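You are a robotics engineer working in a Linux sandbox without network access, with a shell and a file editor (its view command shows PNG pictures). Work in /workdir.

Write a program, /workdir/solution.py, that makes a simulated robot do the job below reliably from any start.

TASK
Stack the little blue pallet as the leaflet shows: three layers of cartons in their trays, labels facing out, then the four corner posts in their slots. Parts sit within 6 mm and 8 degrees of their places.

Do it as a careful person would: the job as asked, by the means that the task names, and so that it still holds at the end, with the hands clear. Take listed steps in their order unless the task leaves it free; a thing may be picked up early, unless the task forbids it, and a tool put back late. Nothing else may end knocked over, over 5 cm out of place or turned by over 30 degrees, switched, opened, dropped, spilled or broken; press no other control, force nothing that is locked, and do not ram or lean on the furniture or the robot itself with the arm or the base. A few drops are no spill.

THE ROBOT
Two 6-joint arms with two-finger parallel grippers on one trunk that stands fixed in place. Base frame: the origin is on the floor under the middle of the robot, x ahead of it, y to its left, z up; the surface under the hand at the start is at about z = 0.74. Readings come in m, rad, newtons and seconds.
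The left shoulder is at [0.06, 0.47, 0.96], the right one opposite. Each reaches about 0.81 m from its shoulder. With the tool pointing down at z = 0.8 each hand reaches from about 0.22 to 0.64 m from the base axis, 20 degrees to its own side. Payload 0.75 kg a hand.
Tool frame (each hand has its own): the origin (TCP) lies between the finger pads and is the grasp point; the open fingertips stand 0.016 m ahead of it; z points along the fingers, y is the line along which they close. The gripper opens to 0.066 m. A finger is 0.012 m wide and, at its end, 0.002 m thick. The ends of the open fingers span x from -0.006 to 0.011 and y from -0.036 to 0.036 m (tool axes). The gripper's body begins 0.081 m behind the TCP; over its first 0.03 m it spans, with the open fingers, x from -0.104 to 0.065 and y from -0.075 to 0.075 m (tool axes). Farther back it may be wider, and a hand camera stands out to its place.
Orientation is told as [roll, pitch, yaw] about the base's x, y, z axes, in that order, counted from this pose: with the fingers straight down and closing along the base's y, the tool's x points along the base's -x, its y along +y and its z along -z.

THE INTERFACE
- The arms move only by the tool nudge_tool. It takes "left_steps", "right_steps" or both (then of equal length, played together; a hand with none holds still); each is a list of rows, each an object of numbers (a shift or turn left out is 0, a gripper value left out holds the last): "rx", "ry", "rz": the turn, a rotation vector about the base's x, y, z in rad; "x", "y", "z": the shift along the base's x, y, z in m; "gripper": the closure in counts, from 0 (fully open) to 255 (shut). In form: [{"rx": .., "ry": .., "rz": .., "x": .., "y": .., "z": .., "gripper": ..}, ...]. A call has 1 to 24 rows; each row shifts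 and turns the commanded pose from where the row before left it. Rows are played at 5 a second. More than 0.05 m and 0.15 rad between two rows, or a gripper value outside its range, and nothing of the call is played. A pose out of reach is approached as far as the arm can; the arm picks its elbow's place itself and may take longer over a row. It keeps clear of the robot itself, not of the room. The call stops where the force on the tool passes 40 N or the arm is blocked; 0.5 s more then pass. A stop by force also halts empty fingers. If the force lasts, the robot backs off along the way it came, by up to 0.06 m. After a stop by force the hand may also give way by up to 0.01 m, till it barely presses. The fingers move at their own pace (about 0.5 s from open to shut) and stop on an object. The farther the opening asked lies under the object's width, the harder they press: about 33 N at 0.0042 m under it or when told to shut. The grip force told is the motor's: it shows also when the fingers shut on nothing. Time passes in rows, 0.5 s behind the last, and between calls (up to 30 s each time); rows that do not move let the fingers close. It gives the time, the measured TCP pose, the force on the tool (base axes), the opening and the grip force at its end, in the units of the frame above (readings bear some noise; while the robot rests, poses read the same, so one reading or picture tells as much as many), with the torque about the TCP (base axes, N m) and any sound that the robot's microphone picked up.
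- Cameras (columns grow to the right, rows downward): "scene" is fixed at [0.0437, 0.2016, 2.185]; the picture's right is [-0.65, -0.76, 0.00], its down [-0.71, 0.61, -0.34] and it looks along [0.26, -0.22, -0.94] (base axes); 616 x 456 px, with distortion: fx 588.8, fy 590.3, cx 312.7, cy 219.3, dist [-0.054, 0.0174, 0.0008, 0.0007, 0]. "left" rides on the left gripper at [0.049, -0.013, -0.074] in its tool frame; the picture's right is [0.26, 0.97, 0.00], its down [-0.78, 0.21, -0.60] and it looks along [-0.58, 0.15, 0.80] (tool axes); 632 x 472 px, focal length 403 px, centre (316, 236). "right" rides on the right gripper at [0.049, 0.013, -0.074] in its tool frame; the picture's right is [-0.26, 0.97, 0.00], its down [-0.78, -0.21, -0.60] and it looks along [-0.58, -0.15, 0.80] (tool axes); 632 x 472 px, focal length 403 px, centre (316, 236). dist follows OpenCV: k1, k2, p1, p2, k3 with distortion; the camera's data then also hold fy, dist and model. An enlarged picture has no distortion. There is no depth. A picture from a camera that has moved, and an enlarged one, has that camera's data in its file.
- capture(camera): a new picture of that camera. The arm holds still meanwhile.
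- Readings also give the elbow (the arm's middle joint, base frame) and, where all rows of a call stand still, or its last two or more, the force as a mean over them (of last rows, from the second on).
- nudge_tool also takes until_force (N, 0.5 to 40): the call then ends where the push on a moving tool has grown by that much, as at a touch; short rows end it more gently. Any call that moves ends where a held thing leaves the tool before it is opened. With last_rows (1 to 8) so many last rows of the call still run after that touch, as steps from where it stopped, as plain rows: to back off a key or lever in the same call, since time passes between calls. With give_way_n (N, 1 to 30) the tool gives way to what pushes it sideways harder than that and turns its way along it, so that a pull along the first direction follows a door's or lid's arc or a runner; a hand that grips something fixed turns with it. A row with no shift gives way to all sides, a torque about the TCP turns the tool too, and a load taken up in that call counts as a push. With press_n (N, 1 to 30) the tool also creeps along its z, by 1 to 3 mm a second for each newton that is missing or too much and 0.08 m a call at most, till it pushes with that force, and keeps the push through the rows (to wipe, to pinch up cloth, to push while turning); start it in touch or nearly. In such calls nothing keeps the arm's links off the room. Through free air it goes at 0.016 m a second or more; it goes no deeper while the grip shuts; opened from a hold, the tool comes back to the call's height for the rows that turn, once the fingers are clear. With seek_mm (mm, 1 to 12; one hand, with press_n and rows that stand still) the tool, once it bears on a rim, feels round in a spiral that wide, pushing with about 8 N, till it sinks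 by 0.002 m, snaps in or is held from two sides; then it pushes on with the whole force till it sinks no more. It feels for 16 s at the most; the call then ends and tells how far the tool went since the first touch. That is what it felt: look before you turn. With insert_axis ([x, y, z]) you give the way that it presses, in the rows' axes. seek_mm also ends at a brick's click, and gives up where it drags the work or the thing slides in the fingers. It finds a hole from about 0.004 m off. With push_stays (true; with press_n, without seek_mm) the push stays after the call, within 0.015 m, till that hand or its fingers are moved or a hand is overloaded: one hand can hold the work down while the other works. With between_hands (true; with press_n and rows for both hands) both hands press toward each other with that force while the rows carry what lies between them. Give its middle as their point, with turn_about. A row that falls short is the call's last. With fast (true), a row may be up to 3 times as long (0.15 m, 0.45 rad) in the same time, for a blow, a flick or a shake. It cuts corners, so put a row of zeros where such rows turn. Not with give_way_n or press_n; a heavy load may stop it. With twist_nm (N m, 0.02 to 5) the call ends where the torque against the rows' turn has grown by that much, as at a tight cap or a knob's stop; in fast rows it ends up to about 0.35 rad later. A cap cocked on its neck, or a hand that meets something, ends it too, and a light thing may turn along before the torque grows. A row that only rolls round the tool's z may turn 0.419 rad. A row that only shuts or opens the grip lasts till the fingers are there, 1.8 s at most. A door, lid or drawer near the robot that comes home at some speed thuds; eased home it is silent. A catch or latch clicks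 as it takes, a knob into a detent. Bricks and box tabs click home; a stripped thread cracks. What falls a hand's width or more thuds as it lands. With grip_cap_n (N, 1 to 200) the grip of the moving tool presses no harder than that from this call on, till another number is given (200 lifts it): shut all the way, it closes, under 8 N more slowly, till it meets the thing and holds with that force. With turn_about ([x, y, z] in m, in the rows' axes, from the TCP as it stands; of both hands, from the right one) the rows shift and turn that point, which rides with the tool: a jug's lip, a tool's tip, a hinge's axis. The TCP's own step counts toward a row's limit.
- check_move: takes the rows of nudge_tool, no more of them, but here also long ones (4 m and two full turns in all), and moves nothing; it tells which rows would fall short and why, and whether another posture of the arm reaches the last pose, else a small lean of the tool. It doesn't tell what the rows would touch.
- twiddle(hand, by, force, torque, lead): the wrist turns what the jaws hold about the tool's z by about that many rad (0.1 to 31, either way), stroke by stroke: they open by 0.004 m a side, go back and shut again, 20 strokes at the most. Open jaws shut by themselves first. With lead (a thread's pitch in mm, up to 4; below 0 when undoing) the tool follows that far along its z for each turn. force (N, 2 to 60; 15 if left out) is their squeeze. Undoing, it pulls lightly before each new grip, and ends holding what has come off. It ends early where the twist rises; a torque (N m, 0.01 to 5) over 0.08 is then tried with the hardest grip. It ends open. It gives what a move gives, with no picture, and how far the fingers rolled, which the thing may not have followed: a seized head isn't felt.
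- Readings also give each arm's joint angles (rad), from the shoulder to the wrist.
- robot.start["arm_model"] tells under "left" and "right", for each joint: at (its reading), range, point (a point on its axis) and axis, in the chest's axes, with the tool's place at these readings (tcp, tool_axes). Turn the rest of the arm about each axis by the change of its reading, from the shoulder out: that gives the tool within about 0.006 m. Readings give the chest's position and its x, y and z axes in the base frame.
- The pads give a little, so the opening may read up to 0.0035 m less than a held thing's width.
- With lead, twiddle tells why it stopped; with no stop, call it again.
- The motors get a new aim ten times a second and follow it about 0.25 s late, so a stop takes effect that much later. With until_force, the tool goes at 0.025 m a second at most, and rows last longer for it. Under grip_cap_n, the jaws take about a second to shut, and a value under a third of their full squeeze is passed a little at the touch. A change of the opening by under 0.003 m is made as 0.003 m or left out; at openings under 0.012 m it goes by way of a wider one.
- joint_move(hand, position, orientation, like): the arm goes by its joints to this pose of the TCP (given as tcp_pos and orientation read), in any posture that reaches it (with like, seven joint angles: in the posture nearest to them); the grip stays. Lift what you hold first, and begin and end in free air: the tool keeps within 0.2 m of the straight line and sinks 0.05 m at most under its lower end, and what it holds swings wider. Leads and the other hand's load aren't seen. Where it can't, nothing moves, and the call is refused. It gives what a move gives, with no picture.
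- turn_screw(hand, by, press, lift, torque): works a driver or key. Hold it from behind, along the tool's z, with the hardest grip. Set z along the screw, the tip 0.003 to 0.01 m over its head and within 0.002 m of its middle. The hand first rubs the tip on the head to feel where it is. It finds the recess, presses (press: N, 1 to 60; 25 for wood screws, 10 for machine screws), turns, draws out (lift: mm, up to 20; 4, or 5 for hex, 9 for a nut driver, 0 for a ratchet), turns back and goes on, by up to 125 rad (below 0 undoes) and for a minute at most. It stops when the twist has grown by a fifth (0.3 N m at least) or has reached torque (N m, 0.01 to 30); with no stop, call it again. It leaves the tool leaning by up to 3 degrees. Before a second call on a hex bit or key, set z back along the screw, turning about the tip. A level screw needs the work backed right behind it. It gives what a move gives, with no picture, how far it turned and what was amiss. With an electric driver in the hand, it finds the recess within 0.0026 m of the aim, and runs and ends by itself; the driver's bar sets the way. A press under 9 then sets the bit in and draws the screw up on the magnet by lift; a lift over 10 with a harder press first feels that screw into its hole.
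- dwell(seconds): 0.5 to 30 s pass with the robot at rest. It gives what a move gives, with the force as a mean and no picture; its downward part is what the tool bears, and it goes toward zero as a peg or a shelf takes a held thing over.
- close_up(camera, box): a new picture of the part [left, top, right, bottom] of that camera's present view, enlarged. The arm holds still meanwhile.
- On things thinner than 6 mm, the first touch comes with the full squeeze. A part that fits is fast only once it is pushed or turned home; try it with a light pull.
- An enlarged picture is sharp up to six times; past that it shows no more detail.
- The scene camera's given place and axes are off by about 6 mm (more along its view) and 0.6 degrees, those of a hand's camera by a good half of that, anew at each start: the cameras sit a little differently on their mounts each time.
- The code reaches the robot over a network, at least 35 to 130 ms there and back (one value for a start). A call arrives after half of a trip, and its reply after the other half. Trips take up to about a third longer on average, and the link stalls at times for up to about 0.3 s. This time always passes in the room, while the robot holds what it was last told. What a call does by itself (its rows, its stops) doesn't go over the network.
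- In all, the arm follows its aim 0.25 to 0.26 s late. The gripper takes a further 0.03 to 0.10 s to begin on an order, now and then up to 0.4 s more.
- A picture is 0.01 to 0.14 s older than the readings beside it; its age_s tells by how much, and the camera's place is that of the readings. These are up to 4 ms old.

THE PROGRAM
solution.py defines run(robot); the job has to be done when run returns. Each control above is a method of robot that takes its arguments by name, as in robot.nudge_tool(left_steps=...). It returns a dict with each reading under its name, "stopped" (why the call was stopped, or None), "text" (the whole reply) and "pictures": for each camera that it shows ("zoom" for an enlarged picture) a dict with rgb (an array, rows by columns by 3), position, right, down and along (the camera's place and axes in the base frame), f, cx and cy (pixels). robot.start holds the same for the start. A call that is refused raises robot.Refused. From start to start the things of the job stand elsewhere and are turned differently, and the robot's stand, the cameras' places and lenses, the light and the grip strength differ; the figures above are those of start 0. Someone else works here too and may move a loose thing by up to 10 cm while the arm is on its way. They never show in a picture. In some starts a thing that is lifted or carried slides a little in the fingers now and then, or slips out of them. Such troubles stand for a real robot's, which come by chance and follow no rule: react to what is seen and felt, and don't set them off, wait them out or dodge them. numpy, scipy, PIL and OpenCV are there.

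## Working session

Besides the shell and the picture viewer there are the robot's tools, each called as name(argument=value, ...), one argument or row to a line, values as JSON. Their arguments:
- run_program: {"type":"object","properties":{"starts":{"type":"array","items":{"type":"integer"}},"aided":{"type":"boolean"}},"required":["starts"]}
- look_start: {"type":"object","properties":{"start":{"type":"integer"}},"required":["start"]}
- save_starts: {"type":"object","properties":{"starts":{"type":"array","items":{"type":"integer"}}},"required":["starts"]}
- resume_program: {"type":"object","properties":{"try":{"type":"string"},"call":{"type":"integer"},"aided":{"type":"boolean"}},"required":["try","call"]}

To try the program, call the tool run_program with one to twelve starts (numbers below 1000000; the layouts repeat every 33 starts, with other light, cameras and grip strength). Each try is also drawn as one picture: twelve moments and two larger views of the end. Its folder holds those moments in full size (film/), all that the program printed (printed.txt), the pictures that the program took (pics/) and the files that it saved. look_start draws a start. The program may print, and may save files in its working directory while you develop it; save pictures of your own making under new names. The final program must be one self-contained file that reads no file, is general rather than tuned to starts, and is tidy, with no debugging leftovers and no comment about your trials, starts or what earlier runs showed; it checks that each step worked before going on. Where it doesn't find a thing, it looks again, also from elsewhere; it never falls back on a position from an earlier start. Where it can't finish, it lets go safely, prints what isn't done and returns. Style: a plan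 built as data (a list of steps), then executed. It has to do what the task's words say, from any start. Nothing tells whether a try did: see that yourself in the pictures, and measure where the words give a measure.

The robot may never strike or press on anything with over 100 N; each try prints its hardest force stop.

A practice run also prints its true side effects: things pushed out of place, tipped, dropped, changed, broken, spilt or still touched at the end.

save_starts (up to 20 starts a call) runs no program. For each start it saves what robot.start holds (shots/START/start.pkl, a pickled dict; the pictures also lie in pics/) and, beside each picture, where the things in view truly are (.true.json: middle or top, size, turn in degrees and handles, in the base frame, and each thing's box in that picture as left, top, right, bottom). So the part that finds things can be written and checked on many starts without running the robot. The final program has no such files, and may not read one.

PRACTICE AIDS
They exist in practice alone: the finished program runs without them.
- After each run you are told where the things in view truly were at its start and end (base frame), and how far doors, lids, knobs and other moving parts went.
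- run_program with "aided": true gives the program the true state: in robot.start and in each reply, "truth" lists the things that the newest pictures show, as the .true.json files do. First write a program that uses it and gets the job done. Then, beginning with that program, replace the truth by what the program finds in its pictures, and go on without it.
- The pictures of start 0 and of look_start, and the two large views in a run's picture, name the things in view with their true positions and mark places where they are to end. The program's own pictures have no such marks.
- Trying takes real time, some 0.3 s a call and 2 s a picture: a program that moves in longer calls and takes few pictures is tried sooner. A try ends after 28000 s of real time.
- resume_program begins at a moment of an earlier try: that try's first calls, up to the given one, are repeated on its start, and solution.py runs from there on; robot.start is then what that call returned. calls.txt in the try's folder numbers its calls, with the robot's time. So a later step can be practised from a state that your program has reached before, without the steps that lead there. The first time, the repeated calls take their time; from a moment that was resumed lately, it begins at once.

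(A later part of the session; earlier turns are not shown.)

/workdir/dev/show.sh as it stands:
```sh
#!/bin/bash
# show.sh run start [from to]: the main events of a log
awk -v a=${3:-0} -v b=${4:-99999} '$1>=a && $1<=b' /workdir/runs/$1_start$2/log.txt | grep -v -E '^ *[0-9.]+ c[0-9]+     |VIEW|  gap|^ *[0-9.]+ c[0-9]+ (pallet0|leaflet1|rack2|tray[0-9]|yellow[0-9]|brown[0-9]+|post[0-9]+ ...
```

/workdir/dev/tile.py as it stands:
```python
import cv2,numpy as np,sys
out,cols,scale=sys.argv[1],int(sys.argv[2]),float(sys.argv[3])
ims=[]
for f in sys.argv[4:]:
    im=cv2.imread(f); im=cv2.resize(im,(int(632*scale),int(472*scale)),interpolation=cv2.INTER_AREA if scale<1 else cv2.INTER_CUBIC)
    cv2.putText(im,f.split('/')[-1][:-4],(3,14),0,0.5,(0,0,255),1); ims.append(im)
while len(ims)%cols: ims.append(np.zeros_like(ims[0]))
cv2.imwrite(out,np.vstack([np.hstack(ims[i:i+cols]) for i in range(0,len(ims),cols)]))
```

run_program(
  starts=[990,1029,1071,1091,1126,1180,1199,1249,1284,1300,1340,1384],
  aided=true,
)

```text
start 990: the program ran to its end; ended at 1367 s after 729 calls; force stops 0; side effects: none; picture: runs/025_start990/film.png
truly, at the start (base frame, m): model pallet middle [0.54, -0.07, 0.755], turned -82.0 degrees; layer tray middle [0.611, 0.117, 0.747], turned -87.0 degrees; small carton middle [0.345, -0.119, 0.76], turned -36.0 degrees; small carton middle [0.387, -0.233, 0.76], turned 163.0 degrees; small carton middle [0.519, 0.348, 0.76], turned 160.0 degrees; small carton middle [0.409, 0.369, 0.76], turned 113.0 degrees; layer tray middle [0.608, -0.282, 0.747], turned -97.0 degrees; small carton middle [0.757, -0.388, 0.76], turned -106.0 degrees; small carton middle [0.372, -0.463, 0.76], turned -20.0 degrees; small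 carton middle [0.479, -0.249, 0.76], turned 87.0 degrees; small carton middle [0.412, -0.362, 0.76], turned -136.0 degrees; layer tray middle [0.667, 0.344, 0.747], turned -92.0 degrees; small carton middle [0.462, 0.217, 0.76], turned -63.0 degrees; small carton middle [0.34, -0.021, 0.76], turned 6.0 degrees; small carton middle [0.462, 0.09, 0.76], turned -100.0 degrees; small carton middle [0.376, 0.085, 0.76], turned 115.0 degrees
truly, at the end (base frame, m): model pallet middle [0.369, -0.087, 0.755], turned -70.0 degrees; layer tray middle [0.369, -0.087, 0.82], turned -160.0 degrees; small carton middle [0.363, -0.135, 0.879], turned 20.0 degrees; small carton middle [0.418, -0.094, 0.879], turned 110.0 degrees; layer tray middle [0.37, -0.086, 0.777], turned -70.0 degrees; layer tray middle [0.369, -0.087, 0.863], turned -70.0 degrees; small carton middle [0.376, -0.038, 0.879], turned -160.0 degrees; small carton middle [0.321, -0.082, 0.879], turned -70.0 degrees; corner post middle [0.408, -0.004, 0.834], turned 20.0 degrees; corner post middle [0.453, -0.126, 0.834], turned -70.0 degrees; corner post middle [0.286, -0.048, 0.834], turned 110.0 degrees; corner post middle [0.331, -0.17, 0.834], turned -160.0 degrees; folded blue t-shirt middle [0.515, 0.785, 0.792], turned -90.0 degrees; folded blue t-shirt middle [0.515, 0.78, 0.771], turned -89.0 degrees; folded blue t-shirt middle [0.515, 0.785, 0.75], turned -91.0 degrees
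The pallet is stacked.
worst 4.9 placed 19 | setbacks 1
real 1450 s, cpu 131 s, 207 pictures

start 1029: the program ran to its end; ended at 1380 s after 769 calls; force stops 0; side effects: none; picture: runs/025_start1029/film.png
truly, at the start (base frame, m): model pallet middle [0.583, 0.018, 0.755], turned -81.0 degrees; layer tray middle [0.596, 0.233, 0.747], turned -94.0 degrees; small carton middle [0.404, -0.1, 0.76], turned -112.0 degrees; small carton middle [0.429, -0.214, 0.76], turned 112.0 degrees; small carton middle [0.453, 0.482, 0.76], turned 66.0 degrees; small carton middle [0.36, 0.459, 0.76], turned -99.0 degrees; layer tray middle [0.604, -0.17, 0.747], turned -96.0 degrees; small carton middle [0.46, -0.31, 0.76], turned -12.0 degrees; small carton middle [0.348, -0.404, 0.76], turned 170.0 degrees; small carton middle [0.76, -0.233, 0.76], turned -116.0 degrees; small carton middle [0.73, -0.412, 0.76], turned -158.0 degrees; layer tray middle [0.688, 0.413, 0.747], turned -92.0 degrees; small carton middle [0.496, 0.367, 0.76], turned 84.0 degrees; small carton middle [0.4, 0.019, 0.76], turned 137.0 degrees; small carton middle [0.471, 0.224, 0.76], turned -100.0 degrees; small carton middle [0.375, 0.18, 0.76], turned 156.0 degrees
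truly, at the end (base frame, m): model pallet middle [0.402, -0.131, 0.755], turned -80.0 degrees; layer tray middle [0.402, -0.131, 0.82], turned -170.0 degrees; small carton middle [0.357, -0.115, 0.793], turned -80.0 degrees; small carton middle [0.418, -0.084, 0.793], turned -170.0 degrees; small carton middle [0.387, -0.175, 0.879], turned 10.0 degrees; small carton middle [0.449, -0.144, 0.879], turned 99.0 degrees; layer tray middle [0.403, -0.131, 0.777], turned -80.0 degrees; small carton middle [0.374, -0.094, 0.836], turned -170.0 degrees; layer tray middle [0.402, -0.13, 0.863], turned -80.0 degrees; small carton middle [0.419, -0.082, 0.879], turned -170.0 degrees; small carton middle [0.356, -0.114, 0.879], turned -80.0 degrees; corner post middle [0.477, -0.184, 0.834], turned -80.0 degrees; corner post middle [0.455, -0.056, 0.834], turned 10.0 degrees; corner post middle [0.327, -0.078, 0.834], turned 100.0 degrees; corner post middle [0.349, -0.205, 0.834], turned -171.0 degrees; folded blue t-shirt middle [0.515, 0.885, 0.792], turned -90.0 degrees
The pallet is stacked.
worst 3.0 placed 19 | setbacks 1
real 1487 s, cpu 134 s, 217 pictures

start 1071: the program ran to its end; ended at 1370 s after 799 calls; force stops 0; side effects: none; picture: runs/025_start1071/film.png
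truly, at the start (base frame, m): model pallet middle [0.591, 0.029, 0.755], turned -103.0 degrees; layer tray middle [0.589, 0.224, 0.747], turned -91.0 degrees; small carton middle [0.455, -0.211, 0.76], turned 66.0 degrees; small carton middle [0.349, -0.151, 0.76], turned -27.0 degrees; small carton middle [0.514, 0.479, 0.76], turned 37.0 degrees; small carton middle [0.398, 0.476, 0.76], turned -73.0 degrees; layer tray middle [0.579, -0.169, 0.747], turned 0.0 degrees; small carton middle [0.466, -0.336, 0.76], turned 135.0 degrees; small carton middle [0.417, -0.449, 0.76], turned 167.0 degrees; small carton middle [0.351, -0.346, 0.76], turned -77.0 degrees; small carton middle [0.351, -0.247, 0.76], turned -20.0 degrees; layer tray middle [0.711, 0.452, 0.747], turned -174.0 degrees; small carton middle [0.426, 0.196, 0.76], turned -144.0 degrees; small carton middle [0.41, 0.367, 0.76], turned -27.0 degrees; small carton middle [0.357, -0.046, 0.76], turned 171.0 degrees; small carton middle [0.369, 0.059, 0.76], turned 3.0 degrees
truly, at the end (base frame, m): model pallet middle [0.399, -0.126, 0.755], turned -112.0 degrees; layer tray middle [0.4, -0.125, 0.82], turned -22.0 degrees; small carton middle [0.368, -0.087, 0.793], turned -112.0 degrees; small carton middle [0.362, -0.156, 0.879], turned -22.0 degrees; small carton middle [0.43, -0.161, 0.879], turned 68.0 degrees; layer tray middle [0.399, -0.125, 0.777], turned -112.0 degrees; small carton middle [0.352, -0.131, 0.836], turned -112.0 degrees; layer tray middle [0.398, -0.125, 0.863], turned 158.0 degrees; small carton middle [0.367, -0.086, 0.879], turned -112.0 degrees; small carton middle [0.437, -0.093, 0.879], turned 158.0 degrees; small carton middle [0.363, -0.156, 0.793], turned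 -22.0 degrees; corner post middle [0.483, -0.089, 0.834], turned -22.0 degrees; corner post middle [0.314, -0.162, 0.834], turned 158.0 degrees; corner post middle [0.363, -0.042, 0.834], turned 68.0 degrees; corner post middle [0.435, -0.211, 0.834], turned -112.0 degrees; folded blue t-shirt middle [0.515, 0.885, 0.792], turned -90.0 degrees
The pallet is stacked.
worst 4.2 placed 19 | setbacks 0
real 1561 s, cpu 127 s, 223 pictures

start 1091: the program ran to its end; ended at 1438 s after 851 calls; force stops 0; side effects: none; picture: runs/025_start1091/film.png
truly, at the start (base frame, m): model pallet middle [0.458, -0.019, 0.755], turned -81.0 degrees; layer tray middle [0.576, 0.186, 0.747], turned -85.0 degrees; small carton middle [0.43, -0.183, 0.76], turned -95.0 degrees; small carton middle [0.338, -0.193, 0.76], turned -170.0 degrees; small carton middle [0.449, 0.43, 0.76], turned -149.0 degrees; small carton middle [0.303, 0.465, 0.76], turned -146.0 degrees; layer tray middle [0.564, -0.202, 0.747], turned -90.0 degrees; small carton middle [0.557, -0.459, 0.76], turned -179.0 degrees; small carton middle [0.373, -0.398, 0.76], turned 178.0 degrees; small carton middle [0.434, -0.295, 0.76], turned -88.0 degrees; small carton middle [0.317, -0.293, 0.76], turned 169.0 degrees; layer tray middle [0.633, 0.367, 0.747], turned -75.0 degrees; small carton middle [0.425, 0.141, 0.76], turned -108.0 degrees; small carton middle [0.394, 0.28, 0.76], turned 152.0 degrees; small carton middle [0.623, -0.024, 0.76], turned 122.0 degrees; small carton middle [0.336, 0.136, 0.76], turned -92.0 degrees
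truly, at the end (base frame, m): model pallet middle [0.369, -0.115, 0.755], turned -71.0 degrees; layer tray middle [0.369, -0.115, 0.82], turned 19.0 degrees; small carton middle [0.418, -0.121, 0.879], turned 109.0 degrees; small carton middle [0.361, -0.166, 0.879], turned 19.0 degrees; layer tray middle [0.37, -0.115, 0.777], turned -161.0 degrees; small carton middle [0.332, -0.083, 0.836], turned -161.0 degrees; layer tray middle [0.369, -0.116, 0.863], turned -71.0 degrees; small carton middle [0.375, -0.068, 0.879], turned -161.0 degrees; small carton middle [0.319, -0.11, 0.879], turned -71.0 degrees; small carton middle [0.378, -0.065, 0.793], turned -160.0 degrees; corner post middle [0.409, -0.032, 0.834], turned 19.0 degrees; corner post middle [0.451, -0.155, 0.834], turned -71.0 degrees; corner post middle [0.286, -0.074, 0.834], turned 109.0 degrees; corner post middle [0.329, -0.197, 0.834], turned -161.0 degrees; folded blue t-shirt middle [0.465, 0.835, 0.792], turned -90.0 degrees; folded blue t-shirt middle [0.465, 0.83, 0.771], turned -89.0 degrees
The pallet is stacked.
worst 4.1 placed 19 | setbacks 2
real 1543 s, cpu 124 s, 219 pictures

start 1126: the program ran to its end; ended at 1434 s after 785 calls; force stops 0; side effects: none; picture: runs/025_start1126/film.png
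truly, at the start (base frame, m): model pallet middle [0.505, 0.077, 0.755], turned -90.0 degrees; layer tray middle [0.544, 0.282, 0.747], turned -85.0 degrees; small carton middle [0.639, 0.051, 0.76], turned 85.0 degrees; small carton middle [0.349, -0.207, 0.76], turned 138.0 degrees; small carton middle [0.661, 0.3, 0.76], turned 95.0 degrees; small carton middle [0.31, 0.356, 0.76], turned 64.0 degrees; layer tray middle [0.583, -0.133, 0.747], turned 26.0 degrees; small carton middle [0.698, -0.331, 0.76], turned 137.0 degrees; small carton middle [0.32, -0.39, 0.76], turned 151.0 degrees; small carton middle [0.388, -0.086, 0.76], turned -22.0 degrees; small carton middle [0.528, -0.438, 0.76], turned 177.0 degrees; layer tray middle [0.543, 0.546, 0.747], turned -144.0 degrees; small carton middle [0.421, 0.339, 0.76], turned -86.0 degrees; small carton middle [0.339, 0.488, 0.76], turned -66.0 degrees; small carton middle [0.334, 0.06, 0.76], turned 59.0 degrees; small carton middle [0.372, 0.172, 0.76], turned -73.0 degrees
truly, at the end (base frame, m): model pallet middle [0.361, -0.073, 0.755], turned -88.0 degrees; layer tray middle [0.362, -0.073, 0.82], turned -178.0 degrees; small carton middle [0.402, -0.095, 0.879], turned 92.0 degrees; small carton middle [0.38, -0.03, 0.879], turned -178.0 degrees; layer tray middle [0.361, -0.072, 0.777], turned -178.0 degrees; layer tray middle [0.359, -0.073, 0.863], turned -88.0 degrees; small carton middle [0.315, -0.053, 0.879], turned -88.0 degrees; small carton middle [0.338, -0.116, 0.879], turned 2.0 degrees; corner post middle [0.423, -0.006, 0.834], turned 2.0 degrees; corner post middle [0.298, -0.14, 0.834], turned -178.0 degrees; corner post middle [0.294, -0.01, 0.834], turned 92.0 degrees; corner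 post middle [0.428, -0.135, 0.834], turned -88.0 degrees
The pallet is stacked.
worst 3.6 placed 19 | setbacks 2
real 1561 s, cpu 160 s, 220 pictures

start 1180: the program ran to its end; ended at 1779 s after 1049 calls; force stops 0; side effects: none; picture: runs/025_start1180/film.png
truly, at the start (base frame, m): model pallet middle [0.522, -0.019, 0.755], turned -77.0 degrees; layer tray middle [0.57, 0.209, 0.747], turned -102.0 degrees; small carton middle [0.399, -0.194, 0.76], turned -95.0 degrees; small carton middle [0.362, -0.097, 0.76], turned -1.0 degrees; small carton middle [0.429, 0.417, 0.76], turned -122.0 degrees; small carton middle [0.319, 0.384, 0.76], turned -179.0 degrees; layer tray middle [0.61, -0.208, 0.747], turned -91.0 degrees; small carton middle [0.746, -0.272, 0.76], turned -128.0 degrees; small carton middle [0.635, -0.476, 0.76], turned -26.0 degrees; small carton middle [0.434, -0.548, 0.76], turned 164.0 degrees; small carton middle [0.338, -0.341, 0.76], turned -134.0 degrees; layer tray middle [0.658, 0.459, 0.747], turned -87.0 degrees; small carton middle [0.429, 0.177, 0.76], turned -88.0 degrees; small carton middle [0.308, 0.137, 0.76], turned -120.0 degrees; small carton middle [0.389, 0.298, 0.76], turned 128.0 degrees; small carton middle [0.303, -0.01, 0.76], turned -104.0 degrees
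truly, at the end (base frame, m): model pallet middle [0.377, -0.096, 0.755], turned -73.0 degrees; layer tray middle [0.376, -0.095, 0.82], turned -162.0 degrees; small carton middle [0.37, -0.142, 0.879], turned 18.0 degrees; small carton middle [0.426, -0.103, 0.879], turned 108.0 degrees; layer tray middle [0.377, -0.096, 0.777], turned 107.0 degrees; layer tray middle [0.377, -0.096, 0.863], turned 108.0 degrees; small carton middle [0.328, -0.087, 0.879], turned -72.0 degrees; small carton middle [0.385, -0.048, 0.879], turned -162.0 degrees; corner post middle [0.334, -0.178, 0.834], turned -163.0 degrees; corner post middle [0.458, -0.138, 0.834], turned -72.0 degrees; corner post middle [0.295, -0.054, 0.834], turned 107.0 degrees; corner post middle [0.419, -0.015, 0.834], turned 18.0 degrees; folded blue t-shirt middle [0.465, 0.835, 0.792], turned -90.0 degrees; folded blue t-shirt middle [0.465, 0.83, 0.771], turned -89.0 degrees; folded blue t-shirt middle [0.465, 0.835, 0.75], turned -91.0 degrees
The pallet is stacked.
worst 3.0 placed 19 | setbacks 2
real 1877 s, cpu 172 s, 292 pictures

start 1199: the program ran to its end; ended at 1436 s after 831 calls; force stops 0; side effects: none; picture: runs/025_start1199/film.png
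truly, at the start (base frame, m): model pallet middle [0.486, -0.014, 0.755], turned -94.0 degrees; layer tray middle [0.581, 0.172, 0.747], turned -92.0 degrees; small carton middle [0.638, -0.064, 0.76], turned 90.0 degrees; small carton middle [0.308, -0.079, 0.76], turned -77.0 degrees; small carton middle [0.424, 0.411, 0.76], turned -83.0 degrees; small carton middle [0.3, 0.369, 0.76], turned -70.0 degrees; layer tray middle [0.55, -0.218, 0.747], turned -90.0 degrees; small carton middle [0.477, -0.537, 0.76], turned -135.0 degrees; small carton middle [0.336, -0.331, 0.76], turned -169.0 degrees; small carton middle [0.414, -0.206, 0.76], turned 20.0 degrees; small carton middle [0.686, -0.317, 0.76], turned -151.0 degrees; layer tray middle [0.644, 0.399, 0.747], turned -130.0 degrees; small carton middle [0.404, 0.259, 0.76], turned -129.0 degrees; small carton middle [0.305, 0.223, 0.76], turned -82.0 degrees; small carton middle [0.44, 0.133, 0.76], turned -90.0 degrees; small carton middle [0.352, 0.111, 0.76], turned 88.0 degrees
truly, at the end (base frame, m): model pallet middle [0.355, -0.073, 0.755], turned -92.0 degrees; layer tray middle [0.355, -0.074, 0.82], turned 87.0 degrees; small carton middle [0.331, -0.115, 0.879], turned -2.0 degrees; small carton middle [0.397, -0.097, 0.879], turned 88.0 degrees; layer tray middle [0.355, -0.074, 0.777], turned -92.0 degrees; layer tray middle [0.355, -0.073, 0.863], turned 178.0 degrees; small carton middle [0.379, -0.031, 0.879], turned 178.0 degrees; small carton middle [0.313, -0.049, 0.879], turned -92.0 degrees; corner post middle [0.417, -0.14, 0.834], turned -92.0 degrees; corner post middle [0.423, -0.011, 0.834], turned -2.0 degrees; corner post middle [0.293, -0.006, 0.834], turned 88.0 degrees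; corner post middle [0.288, -0.135, 0.834], turned 178.0 degrees; folded blue t-shirt middle [0.465, 0.835, 0.792], turned -90.0 degrees; folded blue t-shirt middle [0.465, 0.83, 0.771], turned -89.0 degrees; folded blue t-shirt middle [0.465, 0.835, 0.75], turned -91.0 degrees
The pallet is stacked.
worst 3.1 placed 19 | setbacks 5
real 1614 s, cpu 174 s, 243 pictures

start 1249: the program ran to its end; ended at 1359 s after 815 calls; force stops 0; side effects: none; picture: runs/025_start1249/film.png
truly, at the start (base frame, m): model pallet middle [0.579, -0.085, 0.755], turned -95.0 degrees; layer tray middle [0.589, 0.129, 0.747], turned -81.0 degrees; small carton middle [0.458, -0.515, 0.76], turned -88.0 degrees; small carton middle [0.403, -0.25, 0.76], turned 20.0 degrees; small carton middle [0.458, 0.389, 0.76], turned -93.0 degrees; small carton middle [0.373, 0.116, 0.76], turned -129.0 degrees; layer tray middle [0.611, -0.275, 0.747], turned -89.0 degrees; small carton middle [0.773, -0.504, 0.76], turned 0.0 degrees; small carton middle [0.341, -0.519, 0.76], turned 79.0 degrees; small carton middle [0.628, -0.571, 0.76], turned -134.0 degrees; small carton middle [0.463, -0.399, 0.76], turned -77.0 degrees; layer tray middle [0.676, 0.373, 0.747], turned 113.0 degrees; small carton middle [0.439, 0.248, 0.76], turned 103.0 degrees; small carton middle [0.387, 0.0, 0.76], turned 134.0 degrees; small carton middle [0.46, 0.125, 0.76], turned -92.0 degrees; small carton middle [0.351, 0.325, 0.76], turned -116.0 degrees
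truly, at the end (base frame, m): model pallet middle [0.374, -0.099, 0.755], turned -97.0 degrees; layer tray middle [0.374, -0.1, 0.82], turned -7.0 degrees; small carton middle [0.347, -0.139, 0.879], turned -7.0 degrees; layer tray middle [0.374, -0.099, 0.777], turned -97.0 degrees; small carton middle [0.391, -0.146, 0.836], turned -7.0 degrees; layer tray middle [0.374, -0.1, 0.863], turned 173.0 degrees; small carton middle [0.403, -0.059, 0.879], turned 173.0 degrees; small carton middle [0.334, -0.071, 0.879], turned -97.0 degrees; small carton middle [0.414, -0.127, 0.879], turned 83.0 degrees; corner post middle [0.447, -0.043, 0.834], turned -7.0 degrees; corner post middle [0.43, -0.172, 0.834], turned -97.0 degrees; corner post middle [0.318, -0.027, 0.834], turned 83.0 degrees; corner post middle [0.302, -0.155, 0.834], turned 173.0 degrees; folded blue t-shirt middle [0.514, 0.785, 0.792], turned -90.0 degrees; folded blue t-shirt middle [0.515, 0.78, 0.771], turned -89.0 degrees; folded blue t-shirt middle [0.515, 0.786, 0.75], turned -91.0 degrees
The pallet is stacked.
worst 2.5 placed 19 | setbacks 0
real 1557 s, cpu 152 s, 237 pictures

start 1284: the program ran to its end; ended at 1703 s after 1007 calls; force stops 0; side effects: none; picture: runs/025_start1284/film.png
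truly, at the start (base frame, m): model pallet middle [0.487, 0.08, 0.755], turned -88.0 degrees; layer tray middle [0.598, 0.277, 0.747], turned -82.0 degrees; small carton middle [0.32, 0.135, 0.76], turned 3.0 degrees; small carton middle [0.313, 0.027, 0.76], turned 74.0 degrees; small carton middle [0.386, 0.493, 0.76], turned -90.0 degrees; small carton middle [0.313, 0.496, 0.76], turned 103.0 degrees; layer tray middle [0.596, -0.13, 0.747], turned -165.0 degrees; small carton middle [0.407, -0.405, 0.76], turned -6.0 degrees; small carton middle [0.605, -0.428, 0.76], turned 141.0 degrees; small carton middle [0.437, -0.262, 0.76], turned -155.0 degrees; small carton middle [0.386, -0.139, 0.76], turned 0.0 degrees; layer tray middle [0.582, 0.483, 0.747], turned -50.0 degrees; small carton middle [0.42, 0.364, 0.76], turned -96.0 degrees; small carton middle [0.319, 0.388, 0.76], turned 94.0 degrees; small carton middle [0.653, 0.081, 0.76], turned 81.0 degrees; small carton middle [0.325, 0.251, 0.76], turned 99.0 degrees
truly, at the end (base frame, m): model pallet middle [0.35, -0.077, 0.755], turned -81.0 degrees; layer tray middle [0.349, -0.079, 0.82], turned -172.0 degrees; small carton middle [0.367, -0.031, 0.793], turned -172.0 degrees; small carton middle [0.304, -0.061, 0.793], turned -81.0 degrees; small carton middle [0.396, -0.094, 0.879], turned 98.0 degrees; small carton middle [0.334, -0.123, 0.879], turned 8.0 degrees; layer tray middle [0.35, -0.077, 0.777], turned 99.0 degrees; small carton middle [0.389, -0.05, 0.836], turned 98.0 degrees; small carton middle [0.321, -0.04, 0.836], turned -172.0 degrees; layer tray middle [0.35, -0.079, 0.863], turned -82.0 degrees; small carton middle [0.303, -0.062, 0.879], turned -82.0 degrees; small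 carton middle [0.366, -0.032, 0.879], turned -172.0 degrees; corner post middle [0.345, -0.365, 0.742], turned -47.0 degrees; corner post middle [0.296, -0.151, 0.834], turned -171.0 degrees; corner post middle [0.276, -0.023, 0.834], turned 99.0 degrees; corner post middle [0.424, -0.132, 0.834], turned -81.0 degrees
Stopped because no hand can take the part. Not done: post 4, stand clear.
worst 3.9 placed 18 | setbacks 10
real 1866 s, cpu 179 s, 312 pictures

start 1300: the program ran to its end; ended at 1112 s after 580 calls; force stops 0; side effects: none; picture: runs/025_start1300/film.png
truly, at the start (base frame, m): model pallet middle [0.584, 0.027, 0.755], turned -97.0 degrees; layer tray middle [0.603, 0.213, 0.747], turned -94.0 degrees; small carton middle [0.458, -0.133, 0.76], turned -85.0 degrees; small carton middle [0.395, -0.133, 0.76], turned -90.0 degrees; small carton middle [0.461, 0.402, 0.76], turned 159.0 degrees; small carton middle [0.402, 0.539, 0.76], turned -168.0 degrees; layer tray middle [0.603, -0.162, 0.747], turned -83.0 degrees; small carton middle [0.501, -0.48, 0.76], turned 162.0 degrees; small carton middle [0.424, -0.354, 0.76], turned -79.0 degrees; small carton middle [0.45, -0.245, 0.76], turned -109.0 degrees; small carton middle [0.327, -0.141, 0.76], turned -80.0 degrees; layer tray middle [0.64, 0.455, 0.747], turned 123.0 degrees; small carton middle [0.475, 0.302, 0.76], turned -86.0 degrees; small carton middle [0.371, 0.258, 0.76], turned -24.0 degrees; small carton middle [0.42, 0.147, 0.76], turned 66.0 degrees; small carton middle [0.392, -0.024, 0.76], turned 113.0 degrees
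truly, at the end (base frame, m): model pallet middle [0.382, -0.141, 0.755], turned -89.0 degrees; layer tray middle [0.362, -0.077, 0.777], turned 86.0 degrees; small carton middle [0.601, -0.533, 0.76], turned -120.0 degrees; small carton middle [0.43, -0.582, 0.76], turned 30.0 degrees; small carton middle [0.461, 0.402, 0.76], turned 159.0 degrees; small carton middle [0.402, 0.539, 0.76], turned -168.0 degrees; layer tray middle [0.367, -0.208, 0.78], turned -120.0 degrees; small carton middle [0.501, -0.48, 0.76], turned 162.0 degrees; small carton middle [0.423, -0.355, 0.76], turned -79.0 degrees; small carton middle [0.457, -0.272, 0.76], turned -114.0 degrees; small carton middle [0.325, -0.291, 0.76], turned 151.0 degrees; layer tray middle [0.64, 0.455, 0.747], turned 123.0 degrees; small carton middle [0.475, 0.302, 0.76], turned -86.0 degrees; small carton middle [0.371, 0.258, 0.76], turned -24.0 degrees; small carton middle [0.377, -0.483, 0.76], turned 120.0 degrees; small carton middle [0.328, -0.357, 0.76], turned 180.0 degrees
Stopped because the pallet is not to be seen. Not done: tray 1, carton 1 of layer 1, carton 2 of layer 1, carton 3 of layer 1, carton 4 of layer 1, tray 2, carton 1 of layer 2, carton 2 of layer 2, carton 3 of layer 2, carton 4 of layer 2, tray 3, carton 1 of layer 3, carton 2 of layer 3, carton 3 of layer 3, carton 4 of layer 3, post 1, post 2, post 3, post 4, stand clear.
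worst  placed 0 | setbacks 8
real 1163 s, cpu 148 s, 240 pictures

start 1340: the program ran to its end; ended at 2425 s after 1375 calls; force stops 0; side effects: none; picture: runs/025_start1340/film.png
truly, at the start (base frame, m): model pallet middle [0.509, -0.02, 0.755], turned -180.0 degrees; layer tray middle [0.582, 0.182, 0.747], turned -96.0 degrees; small carton middle [0.421, -0.167, 0.76], turned -106.0 degrees; small carton middle [0.324, -0.073, 0.76], turned -70.0 degrees; small carton middle [0.39, 0.438, 0.76], turned -84.0 degrees; small carton middle [0.307, 0.436, 0.76], turned -69.0 degrees; layer tray middle [0.567, -0.223, 0.747], turned -94.0 degrees; small carton middle [0.304, -0.505, 0.76], turned 65.0 degrees; small carton middle [0.624, -0.452, 0.76], turned 20.0 degrees; small carton middle [0.312, -0.209, 0.76], turned -10.0 degrees; small carton middle [0.492, -0.497, 0.76], turned 2.0 degrees; layer tray middle [0.626, 0.428, 0.747], turned 39.0 degrees; small carton middle [0.454, 0.157, 0.76], turned -68.0 degrees; small carton middle [0.442, 0.267, 0.76], turned -95.0 degrees; small carton middle [0.351, 0.032, 0.76], turned 48.0 degrees; small carton middle [0.359, 0.178, 0.76], turned -57.0 degrees
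truly, at the end (base frame, m): model pallet middle [0.361, -0.07, 0.755], turned 178.0 degrees; layer tray middle [0.361, -0.07, 0.82], turned 88.0 degrees; small carton middle [0.338, -0.113, 0.793], turned -1.0 degrees; small carton middle [0.336, -0.113, 0.879], turned -2.0 degrees; small carton middle [0.318, -0.046, 0.879], turned -92.0 degrees; layer tray middle [0.361, -0.071, 0.777], turned -2.0 degrees; layer tray middle [0.361, -0.07, 0.863], turned 88.0 degrees; small carton middle [0.403, -0.095, 0.879], turned 88.0 degrees; small carton middle [0.385, -0.026, 0.879], turned 178.0 degrees; corner post middle [0.424, -0.137, 0.834], turned -92.0 degrees; corner post middle [0.429, -0.007, 0.834], turned -2.0 degrees; corner post middle [0.294, -0.133, 0.834], turned 179.0 degrees; corner post middle [0.299, -0.003, 0.834], turned 88.0 degrees; folded blue t-shirt middle [0.464, 0.835, 0.792], turned -90.0 degrees; folded blue t-shirt middle [0.465, 0.83, 0.771], turned -89.0 degrees; folded blue t-shirt middle [0.465, 0.836, 0.75], turned -91.0 degrees
The pallet is stacked.
worst 2.6 placed 19 | setbacks 4
real 2457 s, cpu 301 s, 374 pictures

start 1384: the program ran to its end; ended at 1369 s after 787 calls; force stops 0; side effects: none; picture: runs/025_start1384/film.png
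truly, at the start (base frame, m): model pallet middle [0.489, 0.086, 0.755], turned -91.0 degrees; layer tray middle [0.519, 0.34, 0.747], turned 89.0 degrees; small carton middle [0.41, -0.104, 0.76], turned -87.0 degrees; small carton middle [0.312, -0.161, 0.76], turned -155.0 degrees; small carton middle [0.366, 0.523, 0.76], turned 3.0 degrees; small carton middle [0.332, 0.449, 0.76], turned -8.0 degrees; layer tray middle [0.574, -0.127, 0.747], turned -86.0 degrees; small carton middle [0.482, -0.274, 0.76], turned -65.0 degrees; small carton middle [0.417, -0.451, 0.76], turned -48.0 degrees; small carton middle [0.323, 0.059, 0.76], turned -10.0 degrees; small carton middle [0.419, -0.36, 0.76], turned 0.0 degrees; layer tray middle [0.603, 0.543, 0.747], turned -100.0 degrees; small carton middle [0.661, 0.196, 0.76], turned 68.0 degrees; small carton middle [0.327, 0.309, 0.76], turned -73.0 degrees; small carton middle [0.413, 0.218, 0.76], turned 6.0 degrees; small carton middle [0.313, 0.187, 0.76], turned 103.0 degrees
truly, at the end (base frame, m): model pallet middle [0.367, -0.102, 0.755], turned -97.0 degrees; layer tray middle [0.366, -0.101, 0.82], turned 173.0 degrees; small carton middle [0.327, -0.071, 0.793], turned -97.0 degrees; small carton middle [0.34, -0.141, 0.879], turned -7.0 degrees; small carton middle [0.407, -0.128, 0.879], turned 83.0 degrees; layer tray middle [0.367, -0.101, 0.777], turned 83.0 degrees; small carton middle [0.348, -0.055, 0.836], turned 173.0 degrees; small carton middle [0.321, -0.119, 0.836], turned -97.0 degrees; layer tray middle [0.368, -0.101, 0.863], turned -97.0 degrees; small carton middle [0.396, -0.061, 0.879], turned 173.0 degrees; small carton middle [0.328, -0.073, 0.879], turned -97.0 degrees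; small carton middle [0.339, -0.142, 0.793], turned -7.0 degrees; corner post middle [0.439, -0.044, 0.834], turned -7.0 degrees; corner post middle [0.424, -0.173, 0.834], turned -97.0 degrees; corner post middle [0.31, -0.029, 0.834], turned 83.0 degrees; corner post middle [0.296, -0.158, 0.834], turned 174.0 degrees
The pallet is stacked.
worst 3.2 placed 19 | setbacks 2
real 1551 s, cpu 133 s, 217 pictures
```

```bash
cd /workdir; for s in 990 1029 1091 1126 1180 1199 1284 1300 1340 1384; do echo "== $s"; grep -E "SETBACK|SOUND|STOPPED|LOSE" runs/025_start$s/log.txt | cut -c1-170 | head -24; done; grep -h SUMMARY runs/025*/log.txt
```

```text
== 990
 875.3 c461 LOSE brown14
 884.9 c464 SETBACK the brown has to be taken in another way
== 1029
 792.5 c432 SETBACK the fingers did not close on the tray
 802.8 c438 LOSE tray4
== 1091
 175.1 c94 STOPPED stopped in row 6 (right hand): the held thing left the tool; the commanded pose is now the measured one clock: 175.1
 175.1 c94 SETBACK the right arm was stopped: stopped in row 6 (right hand): the held thing left the tool; the commanded pose is now the measured one
 175.1 c94 LOSE tray3
 888.5 c521 SETBACK the fingers do not get round the brown
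== 1126
 468.6 c241 SETBACK a pose is out of the left arm's reach
 774.2 c405 SETBACK a pose is out of the right arm's reach
== 1180
 447.8 c243 LOSE yellow8
 453.3 c246 SETBACK the yellow has to be taken in another way
1542.2 c896 SETBACK the fingers do not get round the brown
== 1199
 343.5 c194 STOPPED stopped in row 6 (right hand): the held thing left the tool; the commanded pose is now the measured one clock: 343.5
 343.5 c194 SETBACK the right arm was stopped: stopped in row 6 (right hand): the held thing left the tool; the commanded pose is now the measured one
 343.5 c194 LOSE brown15
 360.5 c204 SETBACK a pose is out of the right arm's reach
 382.0 c216 LOSE brown15
 388.4 c219 SETBACK the brown has to be taken in another way
 656.6 c366 SETBACK a pose is out of the right arm's reach
1050.9 c584 STOPPED stopped in row 7 (left hand): the held thing left the tool; the commanded pose is now the measured one clock: 1050.9
1050.9 c584 SETBACK the left arm was stopped: stopped in row 7 (left hand): the held thing left the tool; the commanded pose is now the measured one
1050.9 c584 LOSE brown13
== 1284
 217.3 c99 LOSE tray4
 223.1 c102 SETBACK the tray has to be taken in another way
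 436.4 c225 SETBACK a pose is out of the left arm's reach
1545.2 c910 SETBACK the post does not find its slot
1570.9 c924 LOSE post21
1570.9 c924 SETBACK the post is not where it should be
1677.9 c988 SETBACK no hand can take the part
1685.3 c992 SETBACK no hand can take the part
1687.9 c995 SETBACK no hand can take the part
1690.4 c998 SETBACK no hand can take the part
1692.9 c1001 SETBACK no hand can take the part
1695.5 c1004 SETBACK no hand can take the part
== 1300
 297.9 c149 LOSE tray4
 297.9 c149 SETBACK the tray is not where it should be
 479.3 c244 SETBACK the fingers do not get round the tray
 508.8 c260 SETBACK the fingers do not get round the tray
 515.0 c265 LOSE tray3
 520.6 c268 SETBACK the tray has to be taken in another way
 560.1 c297 LOSE yellow8
 575.2 c303 LOSE pallet0
 583.9 c308 LOSE yellow6
 620.4 c327 LOSE tray4
 712.0 c375 SETBACK the pallet is not to be seen
 750.3 c395 LOSE tray4
 843.7 c443 SETBACK the pallet is not to be seen
 882.5 c463 LOSE tray4
 976.6 c511 SETBACK the pallet is not to be seen
1015.2 c531 LOSE tray4
1108.0 c579 SETBACK the pallet is not to be seen
== 1340
1252.8 c693 SETBACK no tray stays in its place
1876.6 c1044 SETBACK a pose is out of the right arm's reach
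2197.8 c1229 SETBACK a pose is out of the right arm's reach
2233.7 c1249 SETBACK a pose is out of the right arm's reach
== 1384
1182.9 c665 SETBACK the post has to be taken in another way
1280.7 c731 SETBACK the fingers do not get round the post
1380.2 c769 SUMMARY t0.6 b0.8 b0.6 b2.0 b1.8 t0.3 y2.5 y2.2 y2.0 y2.3 t1.1 b1.6 b2.9 b3.0 b2.0 p2.5 p1.9 p2.4 p1.4
1370.4 c799 SUMMARY t0.9 b2.1 b1.8 b0.6 b0.9 t1.2 y0.6 y1.9 y4.2 y3.0 t1.4 b2.6 b2.4 b2.9 b1.8 p2.5 p2.6 p2.6 p2.5
1437.7 c851 SUMMARY t1.5 b1.6 b4.1 b2.4 b0.8 t0.3 y1.1 y1.0 y0.6 y1.7 t1.2 b3.3 b1.6 b2.6 b2.3 p2.8 p2.6 p2.1 p2.5
1434.3 c785 SUMMARY t1.6 b3.6 b1.9 b1.8 b1.3 t0.8 y1.1 y2.4 y3.6 y2.4 t1.7 b2.6 b2.4 b2.9 b1.4 p2.5 p1.7 p2.5 p2.2
1779.2 c1049 SUMMARY t0.4 b2.3 b2.5 b0.6 b2.1 t0.9 y1.8 y1.0 y1.0 y2.0 t0.7 b1.3 b0.8 b3.0 b2.3 p2.3 p2.1 p2.2 p1.1
1435.6 c831 SUMMARY t0.8 b2.3 b1.7 b2.0 b1.9 t1.0 y1.3 y3.1 y2.5 y2.3 t0.5 b0.7 b0.7 b0.7 b1.1 p2.4 p2.1 p1.3 p2.3
1359.4 c815 SUMMARY t0.5 b2.4 b0.8 b2.0 b2.0 t0.7 y1.1 y2.4 y0.5 y1.6 t0.7 b1.2 b0.5 b0.7 b0.3 p2.0 p2.1 p2.5 p2.2
1703.0 c1007 SUMMARY t1.1 b0.7 b2.0 b3.0 b1.2 t1.6 y2.6 y3.9 y1.0 y1.8 t1.8 b1.5 b1.0 b0.9 b0.6 p2.7 p2.6 p3.1 -
1111.9 c580 SUMMARY - - - - - - - - - - - - - - - - - - -
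2425.3 c1375 SUMMARY t0.8 b1.0 b2.0 b2.4 b1.9 t0.3 y1.6 y2.3 y0.9 y1.1 t0.8 b1.9 b0.7 b1.8 b1.0 p2.4 p2.6 p2.6 p2.3
1368.5 c787 SUMMARY t0.7 b3.1 b1.7 b1.2 b1.5 t1.9 y3.2 y1.5 y2.5 y2.2 t1.4 b1.2 b1.4 b1.0 b0.7 p2.7 p2.5 p2.5 p2.6
1367.0 c729 SUMMARY t1.7 b2.8 b4.7 b4.9 b0.7 t2.5 y3.6 y4.0 y2.2 y1.9 t0.1 b1.5 b0.9 b1.1 b0.6 p2.3 p2.4 p2.3 p1.3
```

```bash
cd /workdir && W=150 dev/show.sh 025 1300 100 520 | head -90
```

```text
 116.2 c53 SETDOWN [ 0.38 -0.48]
 130.6 c61   released brown11 [-0.75  0.72  0.02  0.02  0.02  0.15]
 130.6 c62 PICK right brown12 [ 0.4  -0.13] tilt 12 
 148.7 c70 SETDOWN [ 0.43 -0.58]
 165.0 c78   released brown12 [ 2.13 -1.46  0.02  0.    0.    0.01]
 165.0 c79 PICK right brown13 [ 0.46 -0.13] tilt 0 
 184.6 c85 SETDOWN [ 0.61 -0.53]
 198.2 c93   released brown13 [ 0.91 -0.8  -0.04 -0.02  0.   -0.06]
 198.2 c94 PICK right brown15 [ 0.39 -0.02] tilt 0 
 215.1 c100 SETDOWN [ 0.33 -0.35]
 225.7 c107   released brown15 [-0.63 -0.27  0.06  0.01 -0.01 -0.19]
 225.7 c108 DRAG right pallet0 [585.02  29.97] [-222.96    0.18] tilt 35
 245.5 c116 DRAGGED [377.44  31.34]
 245.5 c116 DRAG right pallet0 [377.44  31.34] [  -7.97 -114.34] tilt 0
 262.8 c124 DRAGGED [367.02 -67.43]
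 262.8 c124 STEP tray 1
 262.8 c125 PICK right tray4 [ 0.6  -0.16] tilt 0 
 297.9 c149 LOSE tray4
 297.9 c149 SETBACK the tray is not where it should be
 297.9 c150 SEARCH ['tray4']
 407.4 c206 ADOPT tray4 False [0.37 0.03]
 423.8 c216 SEARCHED ['tray4']
 423.8 c216 PICK left tray3 [0.6  0.22] tilt 0 
 438.9 c223 SETDOWN [0.36 0.12]
 457.6 c234   released tray3 [ 1.27  2.03  0.01 -0.    0.01 -6.52]
 457.6 c235 PICK right tray3 [0.35 0.12] tilt 12 
 479.3 c244 SETBACK the fingers do not get round the tray
 481.9 c247 PICK right tray3 [0.35 0.13] tilt 24 
 508.8 c260 SETBACK the fingers do not get round the tray
 511.6 c263 PICK right tray3 [0.35 0.13] tilt 12 
 515.0 c265 LOSE tray3
```

```bash
cd /workdir && awk '$1>=255 && $1<=300' runs/025_start1300/log.txt | cut -c1-150 | head -120
```

```text
 262.8 c124 VIEW 39 cam right
 262.8 c124     pallet0   ok sh 0.96 su 0.89 L 1936 chi  1.4 [ 3.76  2.75 -0.39  0.08 -0.04  7.11]
 262.8 c124     tray4     ok sh 1.00 su 1.00 L 229 chi  0.3 [ 0.19 -0.1   0.17 -0.02 -0.   -0.02]
 262.8 c124 DRAGGED [367.02 -67.43]
 262.8 c124 STEP tray 1
 262.8 c125 VIEW 40 cam scene
 262.8 c125     pallet0   ok sh 1.00 su 1.00 L 138 chi  0.2 [-0.07  0.14  0.01 -0.01 -0.01  0.04]
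 262.8 c125     brown16   ok sh 0.92 su 0.76 L 536 chi  0.1 [-0.    0.06  0.02  0.   -0.   -0.01]
 262.8 c125     leaflet1  ok sh 1.00 su 1.00 L 1279 chi  0.0 [-0.04  0.02  0.02 -0.01 -0.01  0.01]
 262.8 c125     brown14   ok sh 0.89 su 0.78 L 594 chi  0.0 [-0.02 -0.01 -0.01  0.    0.   -0.01]
 262.8 c125     post19    ok sh 0.73 su 0.59 L 381 chi  0.0 [-0.    0.01  0.    0.02  0.    0.04]
 262.8 c125     brown17   ok sh 1.00 su 1.00 L 536 chi  0.0 [ 0.01 -0.    0.01 -0.    0.   -0.  ]
 262.8 c125     post18    ok sh 0.89 su 0.74 L 592 chi  0.0 [ 0.03  0.01  0.01 -0.    0.03 -0.02]
 262.8 c125     yellow8   ok sh 0.83 su 0.72 L 549 chi  0.1 [ 0.03  0.04 -0.02 -0.01  0.    0.01]
 262.8 c125     post20    ok sh 0.92 su 0.78 L 399 chi  0.0 [ 0.    0.02  0.   -0.   -0.    0.01]
 262.8 c125     tray3     ok sh 0.89 su 0.79 L 987 chi  0.0 [ 0.02  0.03  0.03  0.01 -0.   -0.01]
 262.8 c125     post21    ok sh 1.00 su 1.00 L 365 chi  0.1 [ 0.02  0.01  0.02 -0.05  0.02  0.01]
 262.8 c125     brown10   ok sh 1.00 su 1.00 L 674 chi  0.0 [-0.01  0.01  0.02  0.01 -0.   -0.  ]
 262.8 c125     brown15   ok sh 1.00 su 1.00 L 335 chi  0.1 [-0.11 -0.01  0.05  0.02 -0.03  0.  ]
 262.8 c125     tray4     ok sh 0.92 su 0.81 L 1110 chi  0.1 [ 0.02 -0.04  0.02 -0.01 -0.01  0.  ]
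 262.8 c125     yellow7   ok sh 0.96 su 0.87 L 551 chi  0.0 [-0.   -0.02 -0.01  0.01 -0.01  0.  ]
 262.8 c125     tray5     ok sh 0.86 su 0.83 L 1002 chi  0.0 [-0.02  0.02  0.01  0.01 -0.   -0.01]
 262.8 c125     rack2     ok sh 1.00 su 1.00 L 466 chi  0.0 [-0.03  0.01 -0.01  0.    0.    0.  ]
 262.8 c125     brown11   ok sh 0.91 su 0.85 L 674 chi  0.0 [ 0.01  0.02 -0.01  0.01  0.01 -0.02]
 262.8 c125     yellow9   ok sh 0.94 su 0.87 L 629 chi  0.1 [-0.04  0.03 -0.05 -0.   -0.01  0.  ]
 262.8 c125     brown12   ok sh 0.96 su 0.81 L 629 chi  0.1 [-0.1  -0.02 -0.   -0.02 -0.01  0.02]
 262.8 c125     brown13   ok sh 1.00 su 1.00 L 629 chi  0.1 [-0.09 -0.01 -0.06 -0.03 -0.05  0.  ]
 262.8 c125 PICK right tray4 [ 0.6  -0.16] tilt 0 
 266.4 c127 VIEW 41 cam right
 266.4 c127     tray4     ok sh 0.87 su 0.70 L 246 chi  1.6 [-0.35  0.31 -0.19  0.01  0.13 -0.01]
 271.4 c130   gap 1.9
 274.0 c132 VIEW 42 cam right
 274.0 c132     tray4     NO sh 0.13 su 0.08 L  52 chi  0.0 [-0.07 -0.05 -0.04  0.01  0.01 -0.04]
 274.0 c132     pallet0   ok sh 0.91 su 0.68 L 682 chi  0.6 [-0.17  0.12  0.13 -0.04  0.01 -0.07]
 278.2 c135 VIEW 43 cam right
 278.2 c135     tray4     NO sh 0.55 su 0.30 L  52 chi  6.8 [-1.36 -1.16 -0.73  0.31  0.16 -1.01]
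 280.0 c136     sink 0.9 [-0.27  0.74]
 282.8 c138     sink 0.2 [-0.69  0.59]
 285.6 c140     sink 1.5 [0.28 0.38]
 288.6 c143 VIEW 44 cam right
 288.6 c143     tray4     NO sh 0.51 su 0.02 L 308 chi  0.5 [ 0.81 -0.4  -0.01  0.12 -0.01  0.12]
 288.6 c143     tray4     NO sh 0.50 su 0.02 L 305 chi  1.4 [ 5.59 -0.4   0.01  0.16 -0.02  0.12]
 288.6 c143     pallet0   NO sh 0.37 su 0.03 L  73 chi  1.0 [ 0.01  0.52 -0.07 -0.01  0.01  0.02]
 288.6 c143     tray4     NO sh 0.51 su 0.02 L 308 chi  0.4 [ 0.78 -0.4  -0.02  0.11 -0.01  0.12]
 288.6 c143     brown16   ok sh 1.00 su 1.00 L 118 chi  0.5 [ 0.18  0.27  0.47  0.03  0.   -0.01]
 291.3 c145 VIEW 45 cam right
 291.3 c145     tray4     NO sh 0.49 su 0.09 L 617 chi  2.5 [-2.08 -0.   -0.41  0.17  0.08 -0.43]
 291.3 c145     tray4     NO sh 0.48 su 0.08 L 617 chi  0.7 [-2.04  0.95  0.31 -0.2   0.06 -0.57]
 291.3 c145     pallet0   NO sh 0.67 su 0.07 L 482 chi  0.5 [-0.13  0.28 -0.19  0.07 -0.01  0.02]
 291.3 c145     tray4     NO sh 0.49 su 0.09 L 621 chi  1.9 [-2.04  0.43 -0.13  0.04  0.07 -0.61]
 291.3 c145     yellow8   ok sh 0.94 su 0.78 L 100 chi  0.4 [-0.1  -0.24  0.14 -0.03 -0.04  0.01]
 291.3 c145     brown16   ok sh 0.97 su 0.85 L 265 chi  0.1 [-0.07 -0.05 -0.16 -0.02 -0.   -0.02]
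 291.3 c145     tray3     ok sh 1.00 su 1.00 L 1033 chi  0.1 [ 0.02  0.03 -0.01  0.04  0.03  0.02]
 291.3 c145     brown14   ok sh 1.00 su 1.00 L 678 chi  0.1 [ 0.01  0.03 -0.04  0.03  0.04  0.01]
 291.3 c145     leaflet1  ok sh 1.00 su 1.00 L 395 chi  0.5 [ 0.06  0.    0.22  0.03 -0.01 -0.02]
 291.3 c145     brown17   ok sh 1.00 su 1.00 L 162 chi  0.2 [ 0.05  0.03  0.02  0.03  0.06 -0.01]
 294.3 c147 VIEW 46 cam right
 294.3 c147     tray4     NO sh 0.44 su 0.06 L 932 chi  1.8 [-1.8  -0.13 -0.33 -0.08  0.1   0.32]
 294.3 c147     tray4     NO sh 0.45 su 0.05 L 922 chi  1.0 [-3.84 -0.14 -0.33 -0.13  0.15  0.35]
 294.3 c147     pallet0   NO sh 0.68 su 0.04 L 587 chi  1.0 [ 0.01  0.22 -0.31  0.06  0.12 -0.03]
 294.3 c147     tray4     NO sh 0.44 su 0.06 L 932 chi  1.8 [-1.8  -0.13 -0.33 -0.08  0.1   0.32]
 294.3 c147     brown16   ok sh 1.00 su 1.00 L 665 chi  0.4 [-0.14 -0.14 -0.33 -0.02  0.03  0.03]
 294.3 c147     tray3     ok sh 1.00 su 1.00 L 255 chi  0.1 [-0.   -0.05 -0.08  0.02 -0.01  0.03]
 294.3 c147     brown14   ok sh 1.00 su 1.00 L 315 chi  0.4 [-0.   -0.09 -0.   -0.    0.01  0.12]
 294.3 c147     brown17   ok sh 1.00 su 1.00 L  73 chi  0.3 [ 0.07  0.07  0.13 -0.01  0.03 -0.01]
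 297.9 c149 VIEW 47 cam right
 297.9 c149     tray4     NO sh 0.35 su 0.03 L 833 chi  1.2 [-1.34 -0.64  0.    0.02  0.13  0.64]
 297.9 c149     tray4     NO sh 0.40 su 0.06 L 838 chi  0.9 [ 4.44 -0.66 -0.08 -0.03  0.07  0.84]
 297.9 c149     pallet0   NO sh 0.47 su 0.03 L 335 chi  1.2 [ 0.23 -0.37 -0.13  0.1  -0.06  0.03]
 297.9 c149     tray4     NO sh 0.35 su 0.03 L 833 chi  1.2 [-1.34 -0.64  0.    0.02  0.13  0.63]
 297.9 c149     yellow8   ok sh 0.94 su 0.83 L 480 chi  0.5 [ 0.14 -0.25  0.11  0.04 -0.02  0.01]
 297.9 c149     post19    ok sh 0.92 su 0.91 L  44 chi  0.1 [ 0.09 -0.07 -0.01  0.   -0.02  0.08]
 297.9 c149     post18    ok sh 0.85 su 0.74 L  79 chi  0.1 [ 0.04  0.09  0.01  0.01 -0.01  0.08]
 297.9 c149     rack2     ok sh 0.79 su 0.62 L 431 chi  0.2 [ 0.03  0.08 -0.04  0.05 -0.02 -0.02]
 297.9 c149 LOSE tray4
 297.9 c149 SETBACK the tray is not where it should be
 297.9 c150 VIEW 48 cam scene
 297.9 c150     pallet0   ok sh 0.74 su 0.53 L 800 chi  0.1 [ 0.02  0.03 -0.01 -0.   -0.01 -0.06]
 297.9 c150     brown16   ok sh 0.92 su 0.76 L 536 chi  0.1 [0.01 0.05 0.02 0.   0.   0.  ]
 297.9 c150     leaflet1  ok sh 1.00 su 1.00 L 1279 chi  0.0 [-0.04  0.02  0.02 -0.01 -0.01  0.01]
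 297.9 c150     brown14   ok sh 0.89 su 0.78 L 594 chi  0.0 [-0.04 -0.    0.   -0.   -0.   -0.01]
 297.9 c150     post19    ok sh 0.82 su 0.77 L 381 chi  0.0 [0.   0.03 0.   0.03 0.01 0.02]
 297.9 c150     brown17   ok sh 1.00 su 1.00 L 536 chi  0.0 [ 0.01  0.    0.01 -0.    0.    0.  ]
 297.9 c150     yellow6   ok sh 0.89 su 0.76 L 594 chi  0.0 [-0.03 -0.03 -0.02  0.01 -0.01  0.  ]
 297.9 c150     post18    ok sh 0.89 su 0.74 L 592 chi  0.1 [ 0.04  0.01  0.01 -0.01  0.04 -0.03]
 297.9 c150     yellow8   ok sh 0.83 su 0.72 L 549 chi  0.1 [ 0.04  0.06 -0.03 -0.01  0.01  0.  ]
 297.9 c150     post20    ok sh 0.92 su 0.78 L 399 chi  0.0 [-0.    0.01  0.   -0.   -0.01  0.02]
 297.9 c150     tray3     ok sh 0.90 su 0.79 L 987 chi  0.0 [ 0.02  0.03  0.02  0.   -0.   -0.01]
 297.9 c150     post21    ok sh 1.00 su 1.00 L 365 chi  0.1 [ 0.02  0.    0.02 -0.04  0.03  0.01]
 297.9 c150     brown10   ok sh 0.97 su 0.91 L 674 chi  0.0 [-0.01  0.01  0.02  0.01 -0.   -0.  ]
 297.9 c150     brown15   ok sh 1.00 su 1.00 L 546 chi  0.0 [-0.04  0.    0.02  0.02 -0.    0.01]
 297.9 c150     yellow7   ok sh 0.96 su 0.87 L 551 chi  0.0 [-0.   -0.02 -0.01  0.01 -0.01  0.  ]
 297.9 c150     tray5     ok sh 0.88 su 0.83 L 1002 chi  0.0 [-0.01  0.02  0.01  0.01  0.   -0.  ]
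 297.9 c150     rack2     ok sh 1.00 su 1.00 L 466 chi  0.0 [-0.02  0.01 -0.    0.01  0.01 -0.  ]
 297.9 c150     brown11   ok sh 0.91 su 0.85 L 674 chi  0.0 [ 0.    0.03 -0.    0.01  0.01 -0.01]
 297.9 c150     yellow9   ok sh 0.88 su 0.82 L 629 chi  0.1 [-0.04  0.04 -0.05 -0.   -0.01  0.  ]
 297.9 c150     brown12   ok sh 0.96 su 0.81 L 629 chi  0.1 [-0.07 -0.03  0.   -0.03 -0.01  0.02]
 297.9 c150     brown13   ok sh 1.00 su 1.00 L 629 chi  0.1 [-0.07  0.   -0.03 -0.03 -0.04  0.  ]
 297.9 c150 SEARCH ['tray4']
```

```bash
cd /workdir && python dev/tile.py tmp/a.png 3 0.55 runs/025_start1300/v04{1,2,3,4,5,6}.jpg
```

```text
(no output)
```

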